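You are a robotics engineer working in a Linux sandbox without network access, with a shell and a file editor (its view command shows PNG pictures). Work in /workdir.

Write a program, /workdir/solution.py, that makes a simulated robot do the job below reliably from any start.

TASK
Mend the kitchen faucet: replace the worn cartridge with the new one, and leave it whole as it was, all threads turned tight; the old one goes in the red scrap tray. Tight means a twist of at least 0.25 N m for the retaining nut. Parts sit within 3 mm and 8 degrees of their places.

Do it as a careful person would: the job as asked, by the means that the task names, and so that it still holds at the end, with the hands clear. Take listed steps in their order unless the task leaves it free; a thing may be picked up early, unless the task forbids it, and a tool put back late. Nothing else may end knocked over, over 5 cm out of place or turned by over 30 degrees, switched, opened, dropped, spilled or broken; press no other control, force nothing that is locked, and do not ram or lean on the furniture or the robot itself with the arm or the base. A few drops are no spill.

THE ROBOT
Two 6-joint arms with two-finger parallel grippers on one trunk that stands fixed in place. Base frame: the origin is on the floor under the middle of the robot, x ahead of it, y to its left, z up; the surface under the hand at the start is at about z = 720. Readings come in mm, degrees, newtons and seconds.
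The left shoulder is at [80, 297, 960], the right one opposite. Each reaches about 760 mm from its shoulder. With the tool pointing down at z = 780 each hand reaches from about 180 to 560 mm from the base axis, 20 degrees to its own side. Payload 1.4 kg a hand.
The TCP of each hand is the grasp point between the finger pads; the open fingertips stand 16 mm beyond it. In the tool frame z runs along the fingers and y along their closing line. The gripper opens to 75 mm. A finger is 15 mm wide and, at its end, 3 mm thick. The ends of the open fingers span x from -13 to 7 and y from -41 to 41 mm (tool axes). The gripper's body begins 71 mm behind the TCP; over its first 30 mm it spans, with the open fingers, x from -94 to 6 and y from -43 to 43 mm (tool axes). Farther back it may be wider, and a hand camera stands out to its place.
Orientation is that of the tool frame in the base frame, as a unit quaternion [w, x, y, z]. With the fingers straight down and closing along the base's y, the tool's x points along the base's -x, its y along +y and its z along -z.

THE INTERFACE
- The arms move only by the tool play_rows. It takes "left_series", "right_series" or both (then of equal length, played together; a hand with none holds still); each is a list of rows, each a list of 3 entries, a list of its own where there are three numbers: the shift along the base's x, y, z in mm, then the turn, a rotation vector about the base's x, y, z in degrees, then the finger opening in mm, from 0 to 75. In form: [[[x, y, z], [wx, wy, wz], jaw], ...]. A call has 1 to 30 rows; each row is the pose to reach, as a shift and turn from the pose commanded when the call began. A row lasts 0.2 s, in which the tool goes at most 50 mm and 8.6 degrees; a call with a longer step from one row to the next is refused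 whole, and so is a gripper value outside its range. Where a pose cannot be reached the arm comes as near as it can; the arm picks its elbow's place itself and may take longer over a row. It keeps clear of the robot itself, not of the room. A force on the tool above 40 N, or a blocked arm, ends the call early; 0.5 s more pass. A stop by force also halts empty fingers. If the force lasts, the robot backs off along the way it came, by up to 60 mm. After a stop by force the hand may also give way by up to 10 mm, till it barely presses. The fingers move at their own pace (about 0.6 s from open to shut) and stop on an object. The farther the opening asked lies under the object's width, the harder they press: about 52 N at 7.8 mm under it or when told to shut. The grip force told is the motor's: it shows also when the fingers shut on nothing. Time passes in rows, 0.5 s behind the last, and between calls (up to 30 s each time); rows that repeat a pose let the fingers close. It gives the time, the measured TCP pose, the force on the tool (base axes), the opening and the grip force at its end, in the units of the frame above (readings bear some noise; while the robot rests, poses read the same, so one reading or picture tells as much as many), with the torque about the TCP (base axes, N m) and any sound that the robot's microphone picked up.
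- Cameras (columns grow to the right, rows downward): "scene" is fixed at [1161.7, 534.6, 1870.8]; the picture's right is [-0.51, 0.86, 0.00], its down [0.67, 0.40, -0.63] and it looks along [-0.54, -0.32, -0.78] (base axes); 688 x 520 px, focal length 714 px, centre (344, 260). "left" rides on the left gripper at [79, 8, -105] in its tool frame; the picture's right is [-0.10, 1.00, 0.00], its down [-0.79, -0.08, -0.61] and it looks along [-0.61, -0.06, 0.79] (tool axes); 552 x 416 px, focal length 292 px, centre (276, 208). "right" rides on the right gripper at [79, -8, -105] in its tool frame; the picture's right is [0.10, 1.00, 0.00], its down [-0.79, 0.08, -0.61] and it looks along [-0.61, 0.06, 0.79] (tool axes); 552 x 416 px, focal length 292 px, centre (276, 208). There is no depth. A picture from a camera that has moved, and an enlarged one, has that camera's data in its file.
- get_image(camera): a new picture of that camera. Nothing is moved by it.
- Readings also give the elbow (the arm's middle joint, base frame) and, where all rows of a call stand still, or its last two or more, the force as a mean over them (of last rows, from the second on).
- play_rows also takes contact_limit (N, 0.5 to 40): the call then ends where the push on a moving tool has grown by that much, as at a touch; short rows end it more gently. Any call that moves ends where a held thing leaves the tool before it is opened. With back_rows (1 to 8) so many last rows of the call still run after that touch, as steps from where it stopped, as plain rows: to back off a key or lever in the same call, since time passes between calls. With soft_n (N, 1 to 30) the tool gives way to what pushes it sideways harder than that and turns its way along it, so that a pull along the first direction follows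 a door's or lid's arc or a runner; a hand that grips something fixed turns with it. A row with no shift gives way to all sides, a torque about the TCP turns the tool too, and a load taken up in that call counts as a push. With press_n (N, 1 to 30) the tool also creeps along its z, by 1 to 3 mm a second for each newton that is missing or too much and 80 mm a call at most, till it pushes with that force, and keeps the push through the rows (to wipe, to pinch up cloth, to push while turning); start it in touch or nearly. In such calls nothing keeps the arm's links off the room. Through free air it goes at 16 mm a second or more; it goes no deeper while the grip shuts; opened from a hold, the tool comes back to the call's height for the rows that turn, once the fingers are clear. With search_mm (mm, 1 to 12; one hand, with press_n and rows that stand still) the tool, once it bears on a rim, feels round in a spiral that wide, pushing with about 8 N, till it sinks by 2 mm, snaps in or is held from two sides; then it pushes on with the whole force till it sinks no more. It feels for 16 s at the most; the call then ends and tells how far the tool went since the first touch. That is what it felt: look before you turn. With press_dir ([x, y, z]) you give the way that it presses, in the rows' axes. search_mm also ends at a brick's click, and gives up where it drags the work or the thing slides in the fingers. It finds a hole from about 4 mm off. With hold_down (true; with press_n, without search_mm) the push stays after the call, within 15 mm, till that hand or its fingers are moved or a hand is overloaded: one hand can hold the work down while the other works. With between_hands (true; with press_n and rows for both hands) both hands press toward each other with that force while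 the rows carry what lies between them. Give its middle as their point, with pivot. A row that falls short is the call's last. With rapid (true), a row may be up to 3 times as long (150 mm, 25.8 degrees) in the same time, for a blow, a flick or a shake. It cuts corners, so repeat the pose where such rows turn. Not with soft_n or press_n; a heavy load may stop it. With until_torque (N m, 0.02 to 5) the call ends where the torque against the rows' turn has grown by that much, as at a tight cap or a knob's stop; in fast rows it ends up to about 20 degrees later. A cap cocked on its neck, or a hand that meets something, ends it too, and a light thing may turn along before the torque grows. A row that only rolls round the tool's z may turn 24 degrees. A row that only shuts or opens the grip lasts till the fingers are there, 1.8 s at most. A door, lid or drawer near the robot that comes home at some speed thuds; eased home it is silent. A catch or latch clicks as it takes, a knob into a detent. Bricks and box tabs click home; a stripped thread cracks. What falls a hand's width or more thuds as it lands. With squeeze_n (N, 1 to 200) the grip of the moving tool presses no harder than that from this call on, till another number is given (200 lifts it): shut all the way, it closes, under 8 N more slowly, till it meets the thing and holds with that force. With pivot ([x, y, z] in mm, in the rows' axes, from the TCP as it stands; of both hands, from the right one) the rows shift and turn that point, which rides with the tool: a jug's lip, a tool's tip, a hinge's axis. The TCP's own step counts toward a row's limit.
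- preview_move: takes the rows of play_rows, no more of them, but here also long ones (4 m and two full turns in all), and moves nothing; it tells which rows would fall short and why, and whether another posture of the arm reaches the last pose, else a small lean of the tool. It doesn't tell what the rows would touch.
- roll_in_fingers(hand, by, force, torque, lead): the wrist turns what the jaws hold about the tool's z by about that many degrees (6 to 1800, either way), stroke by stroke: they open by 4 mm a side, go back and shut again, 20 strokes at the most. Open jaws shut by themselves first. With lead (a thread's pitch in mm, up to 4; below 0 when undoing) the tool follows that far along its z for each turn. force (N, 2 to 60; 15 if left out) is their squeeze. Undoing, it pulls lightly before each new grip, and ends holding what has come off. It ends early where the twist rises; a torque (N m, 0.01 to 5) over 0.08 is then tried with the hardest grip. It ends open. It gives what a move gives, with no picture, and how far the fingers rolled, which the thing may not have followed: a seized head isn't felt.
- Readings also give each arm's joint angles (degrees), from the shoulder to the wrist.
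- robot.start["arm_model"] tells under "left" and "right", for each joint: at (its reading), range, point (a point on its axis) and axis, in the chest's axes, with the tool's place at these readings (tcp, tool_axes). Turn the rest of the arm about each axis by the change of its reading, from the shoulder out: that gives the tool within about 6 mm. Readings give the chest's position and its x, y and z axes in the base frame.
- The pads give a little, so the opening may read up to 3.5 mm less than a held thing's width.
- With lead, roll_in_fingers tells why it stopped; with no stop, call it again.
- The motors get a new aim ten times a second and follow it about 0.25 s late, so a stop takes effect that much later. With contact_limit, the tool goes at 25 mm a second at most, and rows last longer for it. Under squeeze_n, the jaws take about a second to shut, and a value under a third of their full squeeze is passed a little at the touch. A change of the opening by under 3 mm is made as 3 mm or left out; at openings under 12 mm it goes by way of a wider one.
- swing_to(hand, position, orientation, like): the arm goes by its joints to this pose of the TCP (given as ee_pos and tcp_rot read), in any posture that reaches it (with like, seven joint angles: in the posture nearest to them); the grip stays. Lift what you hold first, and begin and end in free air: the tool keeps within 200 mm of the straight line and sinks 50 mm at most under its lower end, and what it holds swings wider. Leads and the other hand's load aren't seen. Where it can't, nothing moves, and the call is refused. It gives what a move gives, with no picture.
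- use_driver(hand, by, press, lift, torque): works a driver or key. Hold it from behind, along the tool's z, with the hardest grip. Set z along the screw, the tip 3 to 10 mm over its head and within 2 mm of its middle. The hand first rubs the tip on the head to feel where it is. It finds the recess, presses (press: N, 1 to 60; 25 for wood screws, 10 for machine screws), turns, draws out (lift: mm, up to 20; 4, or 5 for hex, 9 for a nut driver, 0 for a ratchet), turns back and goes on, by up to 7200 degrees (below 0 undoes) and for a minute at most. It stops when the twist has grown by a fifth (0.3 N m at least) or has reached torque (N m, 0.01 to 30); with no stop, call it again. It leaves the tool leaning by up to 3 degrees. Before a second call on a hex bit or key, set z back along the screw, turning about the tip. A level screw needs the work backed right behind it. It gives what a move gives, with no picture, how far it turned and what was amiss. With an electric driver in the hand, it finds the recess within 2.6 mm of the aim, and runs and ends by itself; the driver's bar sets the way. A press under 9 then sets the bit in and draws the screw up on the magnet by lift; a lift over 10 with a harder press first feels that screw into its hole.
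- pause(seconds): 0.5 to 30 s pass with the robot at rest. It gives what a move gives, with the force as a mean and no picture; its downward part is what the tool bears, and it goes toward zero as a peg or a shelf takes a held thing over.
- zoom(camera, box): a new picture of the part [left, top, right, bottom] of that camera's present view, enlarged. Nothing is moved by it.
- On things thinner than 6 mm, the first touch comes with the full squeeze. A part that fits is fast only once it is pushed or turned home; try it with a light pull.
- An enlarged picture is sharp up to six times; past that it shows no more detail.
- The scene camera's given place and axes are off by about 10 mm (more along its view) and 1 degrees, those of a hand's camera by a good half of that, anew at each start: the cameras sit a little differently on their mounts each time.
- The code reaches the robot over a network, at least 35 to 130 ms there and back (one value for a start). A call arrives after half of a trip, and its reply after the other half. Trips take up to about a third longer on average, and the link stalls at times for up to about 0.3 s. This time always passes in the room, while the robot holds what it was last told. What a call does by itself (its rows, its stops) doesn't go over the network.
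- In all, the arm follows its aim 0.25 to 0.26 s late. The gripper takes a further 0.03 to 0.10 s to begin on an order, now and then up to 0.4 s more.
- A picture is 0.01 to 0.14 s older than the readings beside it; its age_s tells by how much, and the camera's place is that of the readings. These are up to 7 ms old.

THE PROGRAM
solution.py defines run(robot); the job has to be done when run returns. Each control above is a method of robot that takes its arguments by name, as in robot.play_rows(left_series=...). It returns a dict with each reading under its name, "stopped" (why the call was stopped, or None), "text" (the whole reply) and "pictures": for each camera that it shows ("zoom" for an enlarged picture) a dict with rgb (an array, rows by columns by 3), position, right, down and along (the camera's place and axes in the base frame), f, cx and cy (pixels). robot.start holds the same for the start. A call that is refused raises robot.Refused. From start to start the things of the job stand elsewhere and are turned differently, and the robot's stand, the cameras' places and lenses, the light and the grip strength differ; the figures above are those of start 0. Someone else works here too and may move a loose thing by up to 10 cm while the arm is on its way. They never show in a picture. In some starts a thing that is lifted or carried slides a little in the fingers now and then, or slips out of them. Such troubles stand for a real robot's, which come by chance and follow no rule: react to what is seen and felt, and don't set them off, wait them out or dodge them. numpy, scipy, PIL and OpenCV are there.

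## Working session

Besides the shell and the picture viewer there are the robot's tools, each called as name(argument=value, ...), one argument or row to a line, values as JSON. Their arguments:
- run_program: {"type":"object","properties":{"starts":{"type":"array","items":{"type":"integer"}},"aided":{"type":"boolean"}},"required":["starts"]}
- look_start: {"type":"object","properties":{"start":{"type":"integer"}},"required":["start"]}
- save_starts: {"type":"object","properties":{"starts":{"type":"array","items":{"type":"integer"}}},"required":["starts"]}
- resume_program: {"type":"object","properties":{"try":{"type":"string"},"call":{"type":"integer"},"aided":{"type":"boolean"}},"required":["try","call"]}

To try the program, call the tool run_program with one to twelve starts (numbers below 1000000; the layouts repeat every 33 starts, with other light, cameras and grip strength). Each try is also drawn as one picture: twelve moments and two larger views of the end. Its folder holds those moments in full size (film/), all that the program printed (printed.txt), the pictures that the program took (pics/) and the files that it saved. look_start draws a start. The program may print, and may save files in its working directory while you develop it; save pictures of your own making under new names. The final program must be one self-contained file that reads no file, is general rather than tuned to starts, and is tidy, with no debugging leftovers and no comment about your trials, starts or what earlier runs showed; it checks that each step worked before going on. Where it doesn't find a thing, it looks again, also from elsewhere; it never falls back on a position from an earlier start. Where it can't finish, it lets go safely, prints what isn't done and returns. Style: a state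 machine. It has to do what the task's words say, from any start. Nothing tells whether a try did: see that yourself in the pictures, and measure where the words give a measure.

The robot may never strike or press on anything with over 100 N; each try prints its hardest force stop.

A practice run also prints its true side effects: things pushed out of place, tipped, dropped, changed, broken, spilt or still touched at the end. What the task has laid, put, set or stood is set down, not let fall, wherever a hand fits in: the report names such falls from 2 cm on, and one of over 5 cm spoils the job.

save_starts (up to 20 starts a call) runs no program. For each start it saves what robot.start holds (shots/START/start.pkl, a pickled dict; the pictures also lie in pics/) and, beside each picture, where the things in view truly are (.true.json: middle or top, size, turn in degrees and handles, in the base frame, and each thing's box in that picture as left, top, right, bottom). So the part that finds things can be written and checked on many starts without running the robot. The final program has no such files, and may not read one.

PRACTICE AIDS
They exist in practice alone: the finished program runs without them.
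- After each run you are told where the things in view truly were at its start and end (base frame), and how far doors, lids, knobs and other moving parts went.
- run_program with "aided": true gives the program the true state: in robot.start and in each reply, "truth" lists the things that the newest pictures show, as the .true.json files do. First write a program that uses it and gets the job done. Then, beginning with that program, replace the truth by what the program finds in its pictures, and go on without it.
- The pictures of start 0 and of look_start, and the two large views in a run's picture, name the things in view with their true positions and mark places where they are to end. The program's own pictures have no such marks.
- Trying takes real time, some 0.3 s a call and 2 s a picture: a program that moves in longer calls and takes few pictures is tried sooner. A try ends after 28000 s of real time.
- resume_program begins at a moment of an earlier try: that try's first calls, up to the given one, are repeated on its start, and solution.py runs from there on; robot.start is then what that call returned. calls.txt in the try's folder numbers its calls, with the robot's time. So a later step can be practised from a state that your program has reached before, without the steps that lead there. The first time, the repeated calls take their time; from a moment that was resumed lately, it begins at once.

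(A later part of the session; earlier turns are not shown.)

```bash
cd /workdir; cat src/a_geometry.py src/b_model.py src/c_arm.py
```

```text
"""Replaces the worn cartridge of the kitchen faucet, with the left arm and its camera.

Places are given in the faucet's frame: the origin lies on the table under the faucet's axis,
and the axes are those of the robot's base. Units are mm, degrees, N and N m.
A pose is a 4 x 4 matrix; a part's own frame has its origin in the middle of its underside.
"""
from collections import namedtuple
from contextlib import suppress
from enum import Enum
from itertools import product
from operator import attrgetter

import cv2
import numpy as np
from numpy.linalg import inv, norm
from scipy import ndimage
from scipy.optimize import least_squares
from scipy.spatial.transform import Rotation

UP = np.array([0.0, 0.0, 1.0])
FINGERS_DOWN = np.diag([-1.0, 1.0, -1.0])
FINGERTIP = np.array([5.3, 0.0, 16.0])
PAD = np.array([1.0, 0.0, 11.0])
WIDE_OPEN = 75.0
ROBOT_FRONT = 165.0
ROOM_COLOUR = np.array([1.18, 1.0, 0.79])
BOARD_TOP = 18.0
BOARD_HOLES = np.array([[x, y, BOARD_TOP] for x in (-58, 58) for y in (-48, 48)])


class Trouble(Exception):
    """A step did not work."""


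class Slipped(Trouble):
    """The held part has left the fingers."""


# ---------------------------------------------------------------- geometry

def turn(vector):
    return Rotation.from_rotvec(vector, degrees=True).as_matrix()


def turn_vector(rotation):
    return Rotation.from_matrix(rotation).as_rotvec(degrees=True)


def pose(position=(0, 0, 0), rotation=None):
    result = np.eye(4)
    result[:3, 3] = position
    if rotation is not None:
        result[:3, :3] = rotation
    return result


def upright(position, yaw=0.0):
    return pose(position, turn([0, 0, yaw]))


def shifted(frame, shift):
    return pose(shift) @ frame


def apply(frame, points):
    return np.asarray(points, float) @ frame[:3, :3].T + frame[:3, 3]


def unit(vectors):
    return vectors / norm(vectors, axis=-1, keepdims=True)


def heading(vector):
    return np.degrees(np.arctan2(vector[1], vector[0]))


def along(angle):
    """Level unit vectors with these headings."""
    angle = np.radians(angle)
    return np.stack([np.cos(angle), np.sin(angle), 0 * angle], -1)


def wrapped(angle, period=360.0):
    return (angle + period / 2) % period - period / 2


def tilt_of(frame):
    return np.degrees(np.arccos(np.clip(frame[2, 2], -1, 1)))


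def hand_pose(position, yaw, pitch, roll=0.0):
    """The tool pointing down, its fingers leaning toward the heading yaw by pitch."""
    rotation = Rotation.from_euler("ZYX", [yaw, -pitch, roll], degrees=True).as_matrix()
    return pose(position, rotation @ FINGERS_DOWN)


def hand_angles(tool):
    return Rotation.from_matrix(tool[..., :3, :3] @ FINGERS_DOWN).as_euler("ZYX", degrees=True) * [1, -1, 1]


def between(start, end, shift, twist):
    """Poses on the straight way to the end, at most so many mm and degrees apart."""
    line, vector = end[:3, 3] - start[:3, 3], turn_vector(end[:3, :3] @ start[:3, :3].T)
    count = int(max(norm(line) / shift, norm(vector) / twist)) + 1
    return [pose(start[:3, 3] + line * share, turn(vector * share) @ start[:3, :3])
            for share in np.arange(1, count + 1) / count]


def as_rows(start, poses, opening):
    return [[(goal[:3, 3] - start[:3, 3]).tolist(), turn_vector(goal[:3, :3] @ start[:3, :3].T).tolist(),
             float(opening)] for goal in poses]


def tool_reading(reply, side="left"):
    w, x, y, z = reply[side + "_tcp_rot"]
    return pose(reply[side + "_ee_pos"], Rotation.from_quat([x, y, z, w]).as_matrix())


def camera_reading(picture):
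    axes = np.array([picture["right"], picture["down"], picture["along"]], float).T
    return pose(picture["position"], Rotation.from_matrix(axes).as_matrix())


# ---------------------------------------------------------------- the arm's model

class ArmModel:
    """Kinematics of the left arm, and how its true pose differs from the one that is read.

    The unknowns are the faucet's place, each joint's offset and its sag under gravity, and the
    camera's seat on the hand. They are fitted to sightings of known points of the faucet.
    """

    JOINTS = [0, 1, 3, 4, 5, 6]
    MASSES = np.array([0, 0, 1.25, 0.95, 0.4, 0.45, 0.25])
    SPREAD = np.r_[300, 300, 20, [2.0] * 6, [0.3] * 6, [5.0] * 3, [0.5] * 3]
    BACKLASH = 0.15
    LEAST_ELBOW = 21.0

    def __init__(self, start):
        model = start["arm_model"]["left"]
        chest = np.array(start["chest position"])
        self.zero = np.array(model["at"])[self.JOINTS]
        self.points = np.array(model["point"])[self.JOINTS] + chest
        self.axes = unit(np.array(model["axis"], float)[self.JOINTS])
        self.cross = np.cross(np.eye(3), self.axes[:, None])
        self.tool = pose(np.array(model["tcp"]) + chest,
                         Rotation.from_matrix(np.array(model["tool_axes"]).T).as_matrix())
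        self.low, self.high = (np.array(model["range"], float)[self.JOINTS] + [2, -2]).T
        self.low[2] = self.LEAST_ELBOW
        self.picture = start["pictures"]["left"]
        self.gains = white_balance(self.picture["rgb"])
        self.read_mount = inv(tool_reading(start)) @ camera_reading(self.picture)
        self.guess = np.r_[0, 0, 720, np.zeros(18)]
        self.fitted = self.guess.copy()
        self.local = np.eye(4)

    @property
    def shoulder(self):
        return self.points[0] - self.fitted[:3]

    @property
    def front(self):
        """The x at which the robot's own body ends."""
        return ROBOT_FRONT - self.fitted[0]

    def chain(self, joints):
        """Tool poses, joint points and joint axes for rows of joint angles, in the base frame."""
        angles = np.radians(joints - self.zero)[:, :, None, None]
        turns = np.eye(3) + np.sin(angles) * self.cross + (1 - np.cos(angles)) * (self.cross @ self.cross)
        link = np.tile(np.eye(4), (len(joints), 1, 1))
        step, points, axes = link.copy(), [], []
        for i, (point, axis) in enumerate(zip(self.points, self.axes)):
            points.append(link[:, :3, :3] @ point + link[:, :3, 3])
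            axes.append(link[:, :3, :3] @ axis)
            step[:, :3, :3], step[:, :3, 3] = turns[:, i], point - turns[:, i] @ point
            link = link @ step
        return link @ self.tool, np.stack(points, 1), np.stack(axes, 1)

    def true_tools(self, joints, fitted=None):
        fitted = self.fitted if fitted is None else fitted
        tools, points, axes = self.chain(joints)
        lumps = np.concatenate([points, tools[:, None, :3, 3]], 1)
        masses = np.triu(np.tile(self.MASSES, (6, 1)), 1)
        moments = masses @ lumps - masses.sum(1)[:, None] * points
        torques = (axes * np.cross(moments, -9.81e-3 * UP)).sum(2)
        return self.local @ pose(-fitted[:3]) @ self.chain(joints + fitted[3:9] + fitted[9:15] * torques)[0]

    def corrected(self, joints, reading):
        """The true tool pose that goes with a read one."""
        return (self.true_tools(joints[None]) @ inv(self.chain(joints[None])[0]))[0] @ reading

    def mount(self, fitted=None):
        fitted = self.fitted if fitted is None else fitted
        return shifted(self.read_mount, fitted[15:18]) @ pose(rotation=turn(fitted[18:21]))

    def solve(self, goals):
        """Joint angles that bring the tool nearest to each goal, and by how many mm they miss."""
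        goals = np.asarray(goals)
        bearing = heading((goals[:, :3, 3] - self.shoulder).T)
        joints = np.tile([0.0, 40, 90, 30, 90, 0], (len(goals), 1))
        joints[:, 0] = -bearing
        joints[:, 5] = wrapped(heading(-goals[:, :3, 1].T) + 90 - bearing)
        for _ in range(40):
            joints = np.clip(joints, self.low, self.high)
            tools = self.true_tools(joints)
            twist = np.radians(turn_vector(goals[:, :3, :3] @ tools[:, :3, :3].transpose(0, 2, 1)))
            error = np.c_[goals[:, :3, 3] - tools[:, :3, 3], 200 * twist]
            read, points, axes = self.chain(joints)
            slopes = np.concatenate([np.cross(axes, read[:, None, :3, 3] - points), 200 * axes], 2)
            for _ in range(3):
                normal = slopes @ slopes.transpose(0, 2, 1) + 10 * np.eye(6)
                step = np.degrees(np.linalg.solve(normal, slopes @ error[..., None]))[..., 0]
                slopes[(joints <= self.low) & (step < 0) | (joints >= self.high) & (step > 0)] = 0
            if abs(step).max() < 0.002:
                break
            joints += step / np.maximum(1, abs(step).max(1, keepdims=True) / 20)
        return np.clip(joints, self.low, self.high), norm(error, axis=1)

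    def ease(self, goals):
        """How far each pose keeps from the end of the arm's reach and roll, in degrees."""
        joints, miss = self.solve(goals)
        room = np.minimum(joints - self.low, self.high - joints).min(1)
        return np.where(miss < 0.5, room, -miss - 1)

    def viewpoints(self, target, distances, yaws, pitches):
        """Tool poses within easy reach, high over everything, whose camera sees the target."""
        poses, mount, bearing = [], self.mount(), heading(target - self.shoulder)
        for distance, yaw, pitch, side in product(distances, yaws, pitches, (0, -0.3, 0.3)):
            hand = hand_pose([0, 0, 0], bearing + yaw, pitch)
            poses.append(shifted(hand, target - apply(hand @ mount, distance * unit(np.array([side, -0.28, 1])))))
        poses = np.array(poses)
        eyes = (poses @ mount)[:, :3, 3]
        return poses[(poses[:, 2, 3] > 185) & (eyes[:, 0] > self.front) & (eyes[:, 1] > -160) & (self.ease(poses) > 6)]

    def misses(self, view, points, pixels, joints, fitted):
        """For rows of joint angles, how far the points would be seen from their pixels, in radians."""
        offset = inv(self.chain(view.joints[None])[0][0]) @ view.reading
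        cameras = self.true_tools(joints, fitted) @ offset @ self.mount(fitted)
        seen = (points - cameras[:, None, :3, 3]) @ cameras[:, :3, :3]
        return (seen[..., :2] / seen[..., 2:] - (pixels - view.centre) / view.focal).reshape(len(joints), -1)

    def fit(self, sightings, tips=None):
        """Fits the unknowns to sightings, each a view, known points, and their pixels in the view.

        tips gives the fingertips' places in the tool's frame and their bearings from the camera.
        """
        whiteners = []
        for view, points, pixels in sightings:
            loose = view.joints + np.r_[np.zeros((1, 6)), self.BACKLASH * np.eye(6)]
            spread = self.misses(view, points, pixels, loose, self.fitted)
            spread = spread[1:] - spread[0]
            whiteners.append(inv(np.linalg.cholesky(spread.T @ spread + 4e-4 ** 2 * np.eye(pixels.size))))

        def residuals(fitted):
            seen = [whiten @ self.misses(*sighting, sighting[0].joints[None], fitted)[0]
                    for whiten, sighting in zip(whiteners, sightings)]
            if tips:
                points = apply(inv(self.mount(fitted)), tips[0])
                seen.append((points[:, :2] / points[:, 2:] - tips[1]).ravel() / 7e-4)
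            return np.concatenate(seen + [(fitted - self.guess) / self.SPREAD])

        rough = least_squares(residuals, self.fitted, x_scale=self.SPREAD, max_nfev=10)
        self.fitted = least_squares(residuals, rough.x, x_scale=self.SPREAD, max_nfev=10,
                                    loss="soft_l1", f_scale=3).x


# ---------------------------------------------------------------- moving the arm

class Arm:
    """Moves the left hand to true poses in the faucet's frame and takes its pictures."""

    def __init__(self, robot):
        self.robot = robot
        self.model = ArmModel(robot.start)
        self.reply = robot.start
        self.command = tool_reading(self.reply)
        self.opening = WIDE_OPEN
        self.holding = False
        self.snapped = False

    @property
    def joints(self):
        return np.array(self.reply["left_joint angles"])[ArmModel.JOINTS]

    @property
    def tool(self):
        return self.model.corrected(self.joints, tool_reading(self.reply))

    @property
    def aim(self):
        """The true pose that is commanded now; the soft arm rests a little off it."""
        return self.model.corrected(self.joints, self.command)

    @property
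    def gap(self):
        return self.reply["left_finger_gap"]

    @property
    def force(self):
        return np.array(self.reply["left_ft_force"])

    @property
    def twist(self):
        return self.reply["left_moment"][2]

    def play(self, poses, **options):
        """Plays read poses as rows. Returns whether they ran to their end."""
        for first in range(0, len(poses), 30):
            batch = poses[first:first + 30]
            self.reply = self.robot.play_rows(left_series=as_rows(self.command, batch, self.opening), **options)
            self.command, reading = batch[-1], tool_reading(self.reply)
            self.snapped |= "snap" in self.reply["text"]
            short = "out of reach" in self.reply["text"]
            if self.reply["stopped"] or short:
                self.command = reading
            elif "press_n" in options:
                self.command = shifted(self.command, UP * ((reading - self.command)[2, 3] - 2 - options["press_n"] / 3))
            if self.holding and self.gap < self.holding:
                self.holding = False
                raise Slipped("a part slipped out of the fingers")
            if short:
                raise Trouble("the arm cannot get where it should")
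            if self.reply["stopped"]:
                return False
        return True

    def follow(self, goals, **options):
        """Goes through true poses, one a row."""
        joints, miss = self.model.solve(goals)
        if miss[-1] > 3 or miss.max() > 45:
            raise Trouble("a place is out of reach")
        poses = [self.command]
        for goal in self.model.chain(joints)[0]:
            poses += between(poses[-1], goal, 49, 8.5)
        return self.play(poses[1:], **options)

    def move(self, *goals, step=35.0, twist=7.5, **options):
        """Goes straight to each goal in turn, by at most step mm and twist degrees a row."""
        rows, last = [], self.aim
        for goal in goals:
            shift, angles = goal[:3, 3] - last[:3, 3], hand_angles(last)
            change = hand_angles(goal) - angles
            count = int(max(norm(shift) / step, norm(change) / twist)) + 1
            rows += [hand_pose(last[:3, 3] + shift * share, *(angles + change * share))
                     for share in np.arange(1, count + 1) / count]
            last = goal
        return self.follow(rows + [last], **options)

    def allow_for_lag(self, share):
        """Takes a share of the tool's lag as lasting, so that the next moves make up for it."""
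        lag = tool_reading(self.reply) @ inv(self.command)
        place = self.command[:3, 3] + share * (apply(lag, self.command[:3, 3]) - self.command[:3, 3])
        self.command = pose(place, turn(share * turn_vector(lag[:3, :3])) @ self.command[:3, :3])

    def travel(self, goal, height):
        """Goes to a goal by way of a height that is clear of everything."""
        over = [shifted(end, UP * max(0.0, height - end[2, 3])) for end in (self.aim, goal)]
        if not self.move(*over, goal, goal):
            raise Trouble("the hand met something on its way")
        self.allow_for_lag(0.4)

    def nudge(self, shift, **options):
        return self.move(shifted(self.aim, shift), **options)

    def settle(self, goal, within, tries=3):
        """Creeps up to a goal in free air."""
        for _ in range(tries):
            if norm((goal - self.tool)[:3, 3]) < within:
                break
            if norm((goal - self.aim)[:3, 3]) < within + 1:
                self.allow_for_lag(0.6)
            if not self.move(goal, step=5):
                raise Trouble("the hand met something")

    def press(self, goals, force):
        """Goes through the poses while the tool sinks as far as a push of this force takes it."""
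        level = UP * (self.aim - goals[0])[2, 3]
        return self.follow(shifted(np.array(goals), level), press_n=force, press_dir=[0, 0, -1])

    def rest(self):
        self.play([self.command] * 4)

    def grip(self, opening):
        self.opening, self.holding = opening, False
        self.rest()

    def look(self, around=None, radius=45.0):
        """A picture from the hand; with points given, enlarged to show radius mm around them."""
        if around is None:
            picture = self.robot.get_image(camera="left")["pictures"]["left"]
        else:
            whole = self.model.picture
            size = np.array(whole["rgb"].shape[1::-1])
            seen = apply(inv(self.tool @ self.model.mount()), np.atleast_2d(around))
            pixels = seen[:, :2] / seen[:, 2:] * whole["f"] + [whole["cx"], whole["cy"]]
            margin = radius * whole["f"] / seen[:, 2:]
            low, high = (pixels - margin).min(0), (pixels + margin).max(0)
            extent = size * np.clip(((high - low) / size).max(), 1 / 6, 1)
            corner = np.clip((low + high - extent) / 2, 0, size - extent)
            box = np.r_[corner, corner + extent].astype(int).tolist()
            picture = self.robot.zoom(camera="left", box=box)["pictures"]["zoom"]
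        return View(picture, self.model, self.joints, self.gap)
```

```bash
cd /workdir; cat src/d_view.py src/e_track.py src/f_parts.py
```

```text
# ---------------------------------------------------------------- pictures

class View:
    """A picture from the hand's camera, with the true poses of tool and camera."""

    def __init__(self, picture, model, joints, gap):
        self.rgb = (picture["rgb"] * model.gains).astype(np.float32)
        self.smooth, self.fields = cv2.GaussianBlur(self.rgb, (0, 0), 0.7), {}
        self.focal, self.centre = picture["f"], np.array([picture["cx"], picture["cy"]], float)
        self.joints, self.gap = joints, gap
        self.reading = camera_reading(picture) @ inv(model.read_mount)
        self.place(model)

    def place(self, model):
        self.tool = model.corrected(self.joints, self.reading)
        self.camera = self.tool @ model.mount()

    @property
    def eye(self):
        return self.camera[:3, 3]

    def pixels(self, points):
        seen = apply(inv(self.camera), points)
        return seen[..., :2] / np.maximum(seen[..., 2:], 1) * self.focal + self.centre

    def on_plane(self, pixels, height):
        flat = (np.asarray(pixels, float) - self.centre) / self.focal
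        rays = np.concatenate([flat, np.ones_like(flat[..., :1])], -1) @ self.camera[:3, :3].T
        return self.eye + rays * (height - self.eye[2]) / np.minimum(rays[..., 2:], -1e-3)

    def frames(self, points):
        pixels = self.pixels(points)
        return ((pixels > 3) & (pixels < np.array(self.rgb.shape[1::-1]) - 3)).all(-1)

    def shows(self, points):
        """Which points lie in the picture and not behind the hand."""
        inside = self.frames(points)
        eye, ends = apply(inv(self.tool), self.eye), apply(inv(self.tool), points)
        rays = ends - eye
        for distance in np.arange(85.0, 175.0, 3.0):
            x, y, z = np.moveaxis(eye + rays * np.minimum(1, distance / norm(rays, axis=-1, keepdims=True)), -1, 0)
            back, out = FINGERTIP[2] + 1 - z, abs(y) - self.gap / 2
            finger = (back > 0) & (out > -0.5) & (out < 6 + 0.45 * back) & (x < 11) & (x > -7 - 0.9 * back)
            inside &= ~(finger | (z < -62) & (x < 15))
        return inside

    def edge_field(self, blur):
        """For each pixel, three numbers that tell how clear an edge lies there, and which way."""
        if blur not in self.fields:
            image = cv2.GaussianBlur(self.rgb, (0, 0), blur)
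            x, y = (cv2.Sobel(image, -1, *order, scale=blur / 8) for order in ((1, 0), (0, 1)))
            xx, yy, xy = (x * x).sum(2), (y * y).sum(2), (x * y).sum(2)
            scale = 1 / (xx + yy + 9)
            self.fields[blur] = -1.5 * (xx + yy) * scale, 2.5 * (xx - yy) * scale, 5 * xy * scale
        return self.fields[blur]

    def colours(self, points, image=None):
        """Colours at an array of points with two or three dimensions."""
        pixels = (self.pixels(points) - 0.5).astype(np.float32)
        grid = pixels if pixels.ndim == 3 else pixels[None]
        found = cv2.remap(self.rgb if image is None else image, grid, None, cv2.INTER_LINEAR,
                          borderMode=cv2.BORDER_REPLICATE)
        return found if pixels.ndim == 3 else found[0]


def level_grid(middle, half, step):
    line = np.arange(-half, half + step / 2, step)
    x, y = np.meshgrid(line, line, indexing="ij")
    return np.stack([x, y, 0 * x], -1) + middle


def white_balance(rgb):
    """The gains that take a camera's colour cast out, judged by a picture of the room."""
    lit = rgb[(rgb.max(2) < 250) & (rgb[..., 1] > 60)].astype(float)
    return np.clip(ROOM_COLOUR / np.median(lit / lit[:, 1:2], 0), 0.8, 1.25)


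def is_wood(rgb):
    r, g, b = np.moveaxis(rgb + 1, -1, 0)
    return (r > 90) & (g > 0.68 * r) & (g < 1.04 * r) & (b < 0.88 * g)


def is_red(rgb):
    r, g, b = np.moveaxis(rgb + 3, -1, 0)
    return (r > 40) & (r > 1.85 * g) & (b > 0.7 * g)


def is_blue(rgb):
    r, g, b = np.moveaxis(rgb + 3, -1, 0)
    return (b > 40) & (b > 2 * r) & (b > 1.4 * g)


def is_pale(rgb):
    r, g, b = np.moveaxis(rgb + 3, -1, 0)
    return (g > 70) & (r < 1.22 * b) & (b < 1.5 * r)


def is_brass(rgb):
    r, g, b = np.moveaxis(rgb + 3, -1, 0)
    return (r > 50) & (b < 0.56 * g) & (g < 1.05 * r)


def is_olive(rgb):
    r, g, b = np.moveaxis(rgb + 3, -1, 0)
    return (r < 150) & (g > 0.74 * r) & (b < 0.8 * g)


def bare_table(view, grid, slack=1.0):
    """Which points of a grid show the table's own colour, taken as the commonest near the faucet."""
    shown, logs = view.shows(grid), np.log(view.colours(grid, view.smooth) + 4)
    near = shown & (norm(grid, axis=-1) < 220) & (norm(grid, axis=-1) > 85)
    if near.sum() < 100:
        return np.zeros_like(shown)
    r, g, b = np.moveaxis(logs - np.median(logs[near], 0), -1, 0) / slack
    return shown & (abs(r - g) < 0.11) & (abs(b - g) < 0.15) & (g > -0.8) & (g < 0.25)


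def outline_filled(mask):
    """The convex hull of a mask's largest patch."""
    labels, count = ndimage.label(ndimage.binary_opening(mask, np.ones((3, 3))))
    if not count:
        raise Trouble("the table cannot be made out")
    cells = np.argwhere(labels == np.bincount(labels[labels > 0]).argmax())[:, ::-1].astype(np.int32)
    return cv2.fillConvexPoly(np.zeros(mask.shape, np.uint8), cv2.convexHull(cells), 1) > 0


def find_fingertips(views, model):
    """The fingertips' places in the tool's frame, and their bearings from the camera.

    The fingers are what stays dark and colourless in all the views.
    """
    places = FINGERTIP + np.array([[0, side * (views[0].gap / 2 + 1.5), 0] for side in (-1, 1)])
    bearings = []
    for tip in apply(inv(model.mount()), places):
        grid = level_grid([*(tip[:2] / tip[2]), 1], 0.08, 0.001)
        patches = [np.where(view.frames(rays := apply(view.camera, 100 * grid)), view.colours(rays) @ [1, 0, -1], -50)
                   for view in views]
        warmth = cv2.GaussianBlur(np.minimum(np.max(patches, 0), 60), (0, 0), 1.5)
        labels, _ = ndimage.label(warmth < 32)
        finger = grid[labels == np.bincount(labels[:, -1], minlength=2)[1:].argmax() + 1]
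        end = finger[finger[:, 1] < finger[:, 1].min(initial=1) + 0.008]
        if not 20 < len(end) < 300:
            return None
        bearings.append([end[:, 0].mean(), end[:, 1].min()])
    return places, np.array(bearings)


def find_board_holes(view, middle, within):
    """Places and pixels of the board's holes, if its middle lies within so far of a point."""
    step, light = 0.8, view.rgb[..., 0] + view.rgb[..., 1] + 8
    grid = level_grid([*middle[:2], BOARD_TOP], within + 70, step)
    plan = np.log(view.colours(grid, light))
    radius = norm(level_grid([0, 0, 0], 7.2, step), axis=2)
    depth = (cv2.erode(plan, ((radius > 5.2) & (radius < 6.6)).astype(np.uint8))
             - cv2.dilate(plan, (radius < 2).astype(np.uint8)))
    depth = cv2.GaussianBlur(depth, (0, 0), 1)
    peaks = grid[(depth == ndimage.maximum_filter(depth, 9)) & (depth > 0.25)]
    patch = level_grid([0, 0, 0], 6.6, 0.3)
    radius = norm(patch, axis=2)
    rim, spots = (radius > 5.2) & (radius < 6.5), []
    for spot in peaks:
        for _ in range(2):
            seen = view.colours(spot + patch, light)
            bright, dark = np.median(seen[rim]), np.median(seen[radius < 2])
            weight = np.clip(((bright - seen) / max(bright - dark, 1) - 0.3) / 0.4, 1e-6, 1) * (radius < 5.5)
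            spot = spot + np.average(patch, (0, 1), np.repeat(weight[..., None], 3, 2))
        around = spot + 6 * along(np.arange(0, 360, 20))
        if (2.9 < 0.3 * np.sqrt(weight.sum() / np.pi) < 4.8 and is_wood(view.colours(around)).mean() > 0.75
                and view.shows(around).all()):
            spots.append(spot)
    spots, best = np.reshape(spots, (-1, 3)), (0, BOARD_HOLES[:0], np.zeros((0, 2)))
    board = level_grid([0, 0, 0], 54, 6).reshape(-1, 3)
    board = board[(norm(board, axis=1) > 44) & (abs(board[:, 1]) < 50)]
    for spot, hole in product(spots, BOARD_HOLES):
        centre = spot - hole
        away = norm((centre - middle)[:2]) / within
        apart = norm(spots[:, None] - BOARD_HOLES - centre, axis=2)
        holes = np.flatnonzero(apart.min(0) < 18)
        top = centre + board + BOARD_TOP * UP
        shade = view.colours(top, light) / np.median(view.colours(spot + patch, light)[rim])
        wood = (is_wood(view.colours(top)) & (abs(shade - 1) < 0.2))[view.shows(top)]
        score = len(holes) - away + 2 * wood.sum() / len(board)
        if away < 1 and wood.sum() > 0.35 * len(wood) and score > best[0]:
            best = score, BOARD_HOLES[holes], view.pixels(spots[apart.argmin(0)[holes]])
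    return best[1:]


# ---------------------------------------------------------------- fitting shapes to pictures

class Shape:
    """A thing's solids and sharp edges.

    tubes: (inner radius, outer radius, bottom, top) round the z axis.
    circles: (radius, x, y, z) of level edges.
    blocks: (lower corners, upper corners) of convex prisms, counter-clockwise.
    balls: (x, y, z, radius) of rounded solids, which show no edges but hide what lies behind them.
    """

    def __init__(self, tubes=(), circles=(), blocks=(), balls=()):
        self.tubes, self.balls, self.faces = tubes, balls, []
        points, tangents = [], []
        for radius, *middle in circles:
            angles = np.linspace(0, 360, 16 + 3 * round(radius), endpoint=False)
            points.append(middle + radius * along(angles))
            tangents.append(along(angles + 90))
        for low, high in blocks:
            next_low, next_high = np.roll(low, -1, 0), np.roll(high, -1, 0)
            for start, end in zip(np.r_[low, high, low], np.r_[next_low, next_high, high]):
                count = round(np.sqrt(norm(end - start)) * 1.8)
                points.append(np.linspace(start, end, count + 2)[1:-1])
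                tangents.append(np.tile(unit(end - start), (count, 1)))
            lid = np.cross(high[1] - high[0], high[2] - high[1])
            normals = unit(np.r_[np.cross(next_low - low, high - low), [lid, -lid]])
            self.faces.append((normals, (normals * np.r_[low, high[:1], low[:1]]).sum(1)))
        self.points, self.tangents = np.concatenate(points), np.concatenate(tangents)

    def edges(self, eye):
        """Points and tangents of the sharp edges and of the round walls' outlines."""
        points, tangents = [self.points], [self.tangents]
        for _, radius, bottom, top in self.tubes:
            spread = np.degrees(np.arccos(min(1.0, radius / norm(eye[:2]))))
            heights = np.linspace(bottom, top, 2 + round((top - bottom) / 2.5))[1:-1, None] * UP
            for side in (-1, 1):
                points.append(radius * along(heading(eye) + side * spread) + heights)
                tangents.append(np.tile(UP, (len(heights), 1)))
        return np.concatenate(points), np.concatenate(tangents)

    def contains(self, points, skin=0.2):
        radii, heights = np.hypot(points[..., 0], points[..., 1]), points[..., 2]
        inside = np.zeros(heights.shape, bool)
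        for inner, outer, bottom, top in self.tubes:
            inside |= (radii >= inner) & (radii < outer - skin) & (heights > bottom) & (heights < top - skin)
        for normals, offsets in self.faces:
            inside |= (points @ normals.T < offsets - skin).all(-1)
        for *middle, radius in self.balls:
            inside |= ((points - middle) ** 2).sum(-1) < radius ** 2
        return inside


class Group:
    """Several shapes, each with its pose, that act as one."""

    def __init__(self, members):
        self.members = members

    def edges(self, eye):
        found = [(shape.edges(apply(inv(frame), eye)), frame) for shape, frame in self.members]
        return (np.concatenate([apply(frame, points) for (points, _), frame in found]),
                np.concatenate([tangents @ frame[:3, :3].T for (_, tangents), frame in found]))

    def contains(self, points):
        return np.any([shape.contains(apply(inv(frame), points)) for shape, frame in self.members], 0)


def prism(sides, half_width, bottom, top):
    corners = half_width / np.cos(np.pi / sides) * along((np.arange(sides) + 0.5) * 360 / sides)
    return corners + bottom * UP, corners + top * UP


def bar(start, end, half_width, bottom, top, rise=0.0):
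    corners = np.array([[start, -half_width, 0], [end, -half_width, rise],
                        [end, half_width, rise], [start, half_width, 0]])
    return corners + bottom * UP, corners + top * UP


def visible_edges(view, shape, frame, others=()):
    """The edge points that the view shows, and the direction across each edge."""
    points, tangents = shape.edges(apply(inv(frame), view.eye))
    points, tangents = apply(frame, points), tangents @ frame[:3, :3].T
    rays = unit(view.eye - points)
    probes = points[:, None] + rays[:, None] * np.geomspace(0.8, 260, 60)[:, None]
    across = np.cross(rays, tangents)
    seen = view.shows(points) & (norm(across, axis=1) > 0.3)
    for solid, place in ((shape, frame), *others):
        seen &= ~solid.contains(apply(inv(place), probes)).any(1)
    return points[seen], unit(across[seen])


def edge_agreement(view, points, across, blur, shifts):
    """For each shift in pixels, how well the picture's edges lie along the given ones, from 0 to 1."""
    a, b, c = view.edge_field(blur)
    pixels = view.pixels(points)
    x, y = unit(view.pixels(points + 0.1 * across) - pixels).T
    column, row = np.moveaxis((pixels + shifts[:, None]).astype(int), -1, 0)
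    at = np.clip(row, 0, a.shape[0] - 1), np.clip(column, 0, a.shape[1] - 1)
    return np.maximum(a[at] + b[at] * (x * x - y * y) + c[at] * 2 * x * y, 0).mean(1)


def search(view, shape, frames, reach, rise, others=()):
    """The best of some poses, each shifted by up to reach mm across the view.

    rise, from 0 to 1, tells how freely the height may change.
    """
    best = -1.0, frames[0]
    for frame in frames:
        points, across = visible_edges(view, shape, frame, others)
        if len(points) < 20:
            continue
        points, across = points[::1 + len(points) // 160], across[::1 + len(points) // 160]
        middle = points.mean(0)
        ray = unit(middle - view.eye)
        side = unit(np.cross(ray, UP + [1e-3, 0, 0]))
        onward = np.cross(side, ray) * [1, 1, rise + 0.005]
        step = max(reach / 20, 0.8 * norm(middle - view.eye) / view.focal)
        shifts = level_grid([0, 0, 0], reach, step).reshape(-1, 3)[:, :2]
        shifts = shifts @ np.array([side, onward / (onward @ np.cross(side, ray))])
        blur = round(max(1.0, 0.7 * step * view.focal / norm(middle - view.eye)))
        scores = edge_agreement(view, points, across, blur, view.pixels(middle + shifts) - view.pixels(middle))
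        if scores.max() > best[0]:
            best = scores.max(), shifted(frame, shifts[scores.argmax()])
    return best[1]


def edge_offsets(view, points, across, window):
    """How far across each edge point the picture's edge lies, and how clear it is, from 0 to 1."""
    pixel = norm(points - view.eye, axis=1).mean() / view.focal
    window = max(window, 2 * pixel)
    offsets = np.arange(-window - 2 * pixel, window + 2 * pixel, pixel / 3)
    colours = view.colours(points[:, None] + offsets[:, None] * across[:, None], view.smooth)
    slope = 3 * norm(ndimage.gaussian_filter1d(colours, 2, axis=1, order=1), axis=2)
    peaks = (slope == ndimage.maximum_filter1d(slope, 5, axis=1)) & (abs(offsets) < window)
    choice = (peaks * np.sqrt(slope) * np.exp(-1.2 * (offsets / window) ** 2)).argmax(1)
    strength = (peaks * slope)[np.arange(len(points)), choice]
    return offsets[choice], strength ** 2 / (strength ** 2 + 16), window


def track(view, shape, frame, spread, others=(), axes=np.eye(3), window=1.8):
    """Fits a shape's pose to the picture's edges. Returns the pose and a score from 0 to 1.

    spread tells how far the pose may be off: three shifts and three turns, in the given axes.
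    """
    start, change = frame, np.zeros(6)
    for share in (1, 0.8, 0.6, 0.45, 0.35, 0.3):
        points, across = visible_edges(view, shape, frame, others)
        if len(points) < 20:
            return start, 0.0
        if share == 1:
            pivot = points.mean(0)
        offsets, clear, width = edge_offsets(view, points, across, max(0.5, window * share))
        slopes = np.c_[across @ axes, np.radians(np.cross(points - pivot - axes @ change[:3], across)) @ axes]
        wanted = offsets + slopes @ change
        for _ in range(4):
            weight = clear / (1 + ((wanted - slopes @ change) / (0.3 * width)) ** 2) ** 2 / (0.7 * width) ** 2
            normal = slopes.T @ (weight[:, None] * slopes) + np.diag(np.power(spread, -2.0))
            change = np.linalg.solve(normal, slopes.T @ (weight * wanted))
        frame = pose(pivot + axes @ change[:3], turn(axes @ change[3:])) @ shifted(start, -pivot)
    points, across = visible_edges(view, shape, frame, others)
    if len(points) < 20:
        return start, 0.0
    blur = round(max(1.0, 0.2 * view.focal / norm(pivot - view.eye)))
    return frame, edge_agreement(view, points, across, blur, np.zeros((1, 2)))[0]


# ---------------------------------------------------------------- the faucet and its parts

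SPOUT = np.array([[*reach * along(-169.0)[:2], np.interp(reach, [28, 63, 140, 165, 175], [43, 47, 83, 76, 58]), 12]
                  for reach in np.arange(34.0, 176.0, 10.0)])
BODY = Shape(tubes=[(0, 27.9, 24, 74), (18, 20.8, 74, 88)],
             circles=[(3.73, *hole) for hole in BOARD_HOLES]
             + [(38.1, 0, 0, 19), (27.7, 0, 0, 73.9), (20.7, 0, 0, 74), (20.8, 0, 0, 88), (18, 0, 0, 88)],
             blocks=[bar(-69.5, 69.5, 59.5, 0, 17.9)], balls=SPOUT)
BOARD, TRAY = np.array([70.0, 60.0]), np.array([65.0, 50.0])
FIXTURE = np.r_[SPOUT, [[x, y, 3, 15] for x in np.linspace(-58, 58, 7) for y in np.linspace(-48, 48, 6)]]
COLUMN = np.array([[0, 0, 46, 29], [0, 0, 66, 22]])
NECK_TOP, STEM_TOP = 115.0, 140.0
TRAY_FLOOR = 4.0
SIDEWAYS = np.array([1.0, 0.0, 0.0])
KEY = np.array(list(product((18, 19, 20), (-2.5, 0, 2.5), (23, 26, 29, 32, 33.5))))


class Part:
    """A thing to be handled, and what is known of it now.

    balls: (x, y, z, radius) of spheres that cover it.
    width, tips: its width between the fingers, and the fingertips' height over its underside.
    sides: the headings, in its own frame, from which the hand can take it.
    seat, entry: the height of its underside when it is mounted, and when it meets its close fit.
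    period: the least turn that leaves it looking the same; 0 for a round part.
    rests: the ways it can lie, the upright one first. Each is the direction in its own frame that
        then points up, and from how many degrees off it falls into that rest.
    handles: (point, closing line, width) for taking it when it has fallen over.
    """

    def __init__(self, name, shape, colour, balls, width=0, tips=0, sides=range(0, 360, 10), seat=0, entry=0,
                 period=0, rests=((UP, 0),), handles=()):
        self.name, self.shape, self.colour, self.balls = name, shape, colour, np.array(balls, float)
        self.width, self.entry, self.period, self.handles = width, entry, period, handles
        self.rests = [(unit(np.array(up, float)), leeway) for up, leeway in rests]
        self.middle = (shape.points.min(0) + shape.points.max(0)) / 2
        self.clear = (entry if "cartridge" in name else STEM_TOP) + 13
        self.seat = upright([0, 0, seat], 90)
        self.frame, self.lost = self.seat, False
        self.key_votes = np.zeros(4)
        self.grasps = np.array([[hand_pose([0, 0, 0], yaw, pitch) for pitch in range(0, 61, 4)] for yaw in sides])
        self.grasps[..., :2, 3] = -self.grasps[..., :2, :3] @ PAD
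        self.grasps[..., 2, 3] = tips - self.grasps[..., 2, :3] @ FINGERTIP

    @property
    def keyed(self):
        return self.period == 360

    @property
    def on_faucet(self):
        return not self.lost and norm(self.frame[:2, 3]) < 15

    @property
    def fallen(self):
        return not self.on_faucet and self.frame[2, :3] @ self.rests[0][0] < 0.8

    @property
    def seated(self):
        """Whether it sits in its place, within the 3 mm and 8 degrees that are allowed."""
        change = inv(self.seat) @ self.frame
        twist = abs(turn_vector(change[:3, :3])[2]) if self.keyed else 0
        return norm(change[:2, 3]) < 2.5 and -4 < change[2, 3] < 2.2 and tilt_of(change) < 6 and twist < 7

    def resting(self, up):
        """Its pose on the table at the origin, with the given direction of its own pointing up."""
        ahead = SIDEWAYS + 0.01 * UP
        ahead = unit(ahead - up * (ahead @ up))
        return pose(-UP * (self.shape.points @ up).min(), np.array([ahead, np.cross(up, ahead), up]))

    def lowest(self, frame):
        return apply(frame, self.shape.points)[:, 2].min()

    def turned(self, frame, vector):
        """A pose of the part, turned about the middle of its axis."""
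        pivot = apply(frame, self.middle * UP)
        return pose(pivot, turn(vector)) @ shifted(frame, -pivot)

    def balls_at(self, frame):
        return np.c_[apply(frame, self.balls[:, :3]), self.balls[:, 3]]


def round_handles(height, width, step=6):
    return [(height * UP, along(angle), width) for angle in range(0, 360, step)]


def make_lever():
    shape = Shape(tubes=[(0, 17.95, 0, 22), (0, 15, 22, 26)],
                  circles=[(18, 0, 0, 0), (18, 0, 0, 21.8), (15.1, 0, 0, 26)],
                  blocks=[bar(16, 89.6, 6.8, 14.2, 21.1, rise=12.5), prism(4, 6.2, 0, 12)])
    handles = [(np.array([38, 0, 21.4]), side * np.array(line), width)
               for line, width in (([0, 1, 0], 13.6), ([-0.17, 0, 0.985], 7.4)) for side in (-1, 1)]
    return Part("lever", shape, is_pale, [[0, 0, 8, 19]] + [[x, 0, 15 + x / 6, 8] for x in range(23, 90, 12)],
                width=36, tips=4, sides=range(145, 216, 5), seat=121.3, entry=STEM_TOP, period=360, handles=handles,
                rests=[([-0.333, 0, 1], 44), ([0.125, 1, 0], 32), ([0.125, -1, 0], 32), ([0.073, 0, -1], 20)])


def make_dome():
    shape = Shape(tubes=[(22, 28, 0, 40), (12.5, 24, 40, 45), (12.5, 26, 36, 42)],
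                  circles=[(27.8, 0, 0, 0), (24.1, 0, 0, 45), (12.3, 0, 0, 45)])
    return Part("dome", shape, is_pale, [[0, 0, 17, 29]], width=56, tips=17, seat=74, entry=106,
                rests=[(UP, 28), (SIDEWAYS, 20), (-UP, 20)], handles=round_handles(21, 56))


def make_nut():
    shape = Shape(circles=[(13, 0, 0, 25), (21.3, 0, 0, 0.4)],
                  blocks=[prism(12, 24.27, 0.5, 22), prism(12, 24.27, 22, 24.95)])
    return Part("nut", shape, is_brass, [[0, 0, 1, 25]], width=49.4, tips=6, sides=range(0, 360, 30), seat=81,
                entry=103, period=30, rests=[(UP, 36), (SIDEWAYS, 20), (-UP, 20)], handles=round_handles(12, 49.4, 30))


def make_ring(name, colour, radius, seat):
    shape = Shape(tubes=[(12.45, radius, 0, 9)],
                  circles=[(edge, 0, 0, height) for edge in (12.45, radius) for height in (0.4, 9)])
    return Part(name, shape, colour, [[0, 0, -8, radius]], width=2 * radius, tips=3, seat=seat, entry=NECK_TOP,
                rests=[(UP, 44), (SIDEWAYS, 0)], handles=round_handles(4.5, 2 * radius))


def make_cartridge(name, colour):
    shape = Shape(tubes=[(0, 17.47, 1, 34), (0, 11.95, 34, 55)],
                  circles=[(17.47, 0, 0, 2), (17.47, 0, 0, 34.3), (11.95, 0, 0, 34.3), (11.95, 0, 0, 55.3)],
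                  blocks=[prism(4, 5.8, 55.3, 79.8), bar(17, 20.5, 3.5, 21.5, 34)])
    return Part(name, shape, colour, [[0, 0, 17, 21], [0, 0, 45, 13], [0, 0, 71, 9]], width=24, tips=38, seat=60,
                entry=88, period=360, rests=[(UP, 12), (-SIDEWAYS, 20)], handles=round_handles(46, 24))


def make_tray():
    rim = [[x, y, 25, 10] for x in np.linspace(-57, 57, 9) for y in np.linspace(-42, 42, 7)
           if abs(x) == 57 or abs(y) == 42]
    return Part("scrap tray", Shape(blocks=[bar(-64.5, 64.5, 49.5, 0, 35)]), is_red, rim, period=180)


def opening_for(width):
    return min(width + 20, WIDE_OPEN)


def stand_off(tools):
    """The poses from which the hand comes to the given ones: back along the fingers, and higher."""
    back = np.broadcast_to(np.eye(4), tools.shape).copy()
    back[..., :3, 3] = tools[..., 2, :3] * [25, 0, 25] - 32 * UP
    return tools @ back


def hand_balls(opening):
    """Spheres that cover the hand, in the tool's frame; the last five cover its body and camera."""
    finger = np.array([[3, 1.5, 14, 2], [-4, 2, 12, 4], [-2, 2, 2, 9], [-7, 4, -10, 12], [-14, 7, -26, 16],
                       [-16, 15, -46, 20], [-45, 15, -48, 20], [-75, 15, -58, 16]]) + [0, opening / 2, 0, 0]
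    rest = [[-44, 0, -100, 48], [-44, 0, -166, 60], [-44, 0, -240, 48], [86, 6, -111, 22], [40, 4, -120, 16]]
    return np.r_[finger, finger * [1, -1, 1, 1], rest]


def clearance(balls, obstacles):
    """For each set of spheres, the room to the obstacles, which reach down to the table."""
    x, y, z, radius = np.moveaxis(balls, -1, 0).astype(np.float32)
    room = np.full(x.shape, np.inf, np.float32)
    for at_x, at_y, at_z, size in obstacles.tolist():
        aside = np.maximum(np.sqrt((x - at_x) ** 2 + (y - at_y) ** 2) - size, 0)
        room = np.minimum(room, aside ** 2 + np.maximum(z - at_z - size, 0) ** 2)
    return (np.sqrt(room) - radius).min(-1)


def placed(frames, balls):
    """The spheres at each of several poses."""
    middles = balls[:, :3] @ frames[:, :3, :3].transpose(0, 2, 1) + frames[:, None, :3, 3]
    return np.concatenate([middles, np.broadcast_to(balls[:, 3:], middles.shape[:2] + (1,))], -1)


def behind(view, points, balls):
    """Which points the spheres hide from the camera."""
    rays, middles = unit(points - view.eye), balls[:, :3] - view.eye
    return ((middles ** 2).sum(1) - (rays @ middles.T) ** 2 < balls[:, 3] ** 2).any(-1)
```

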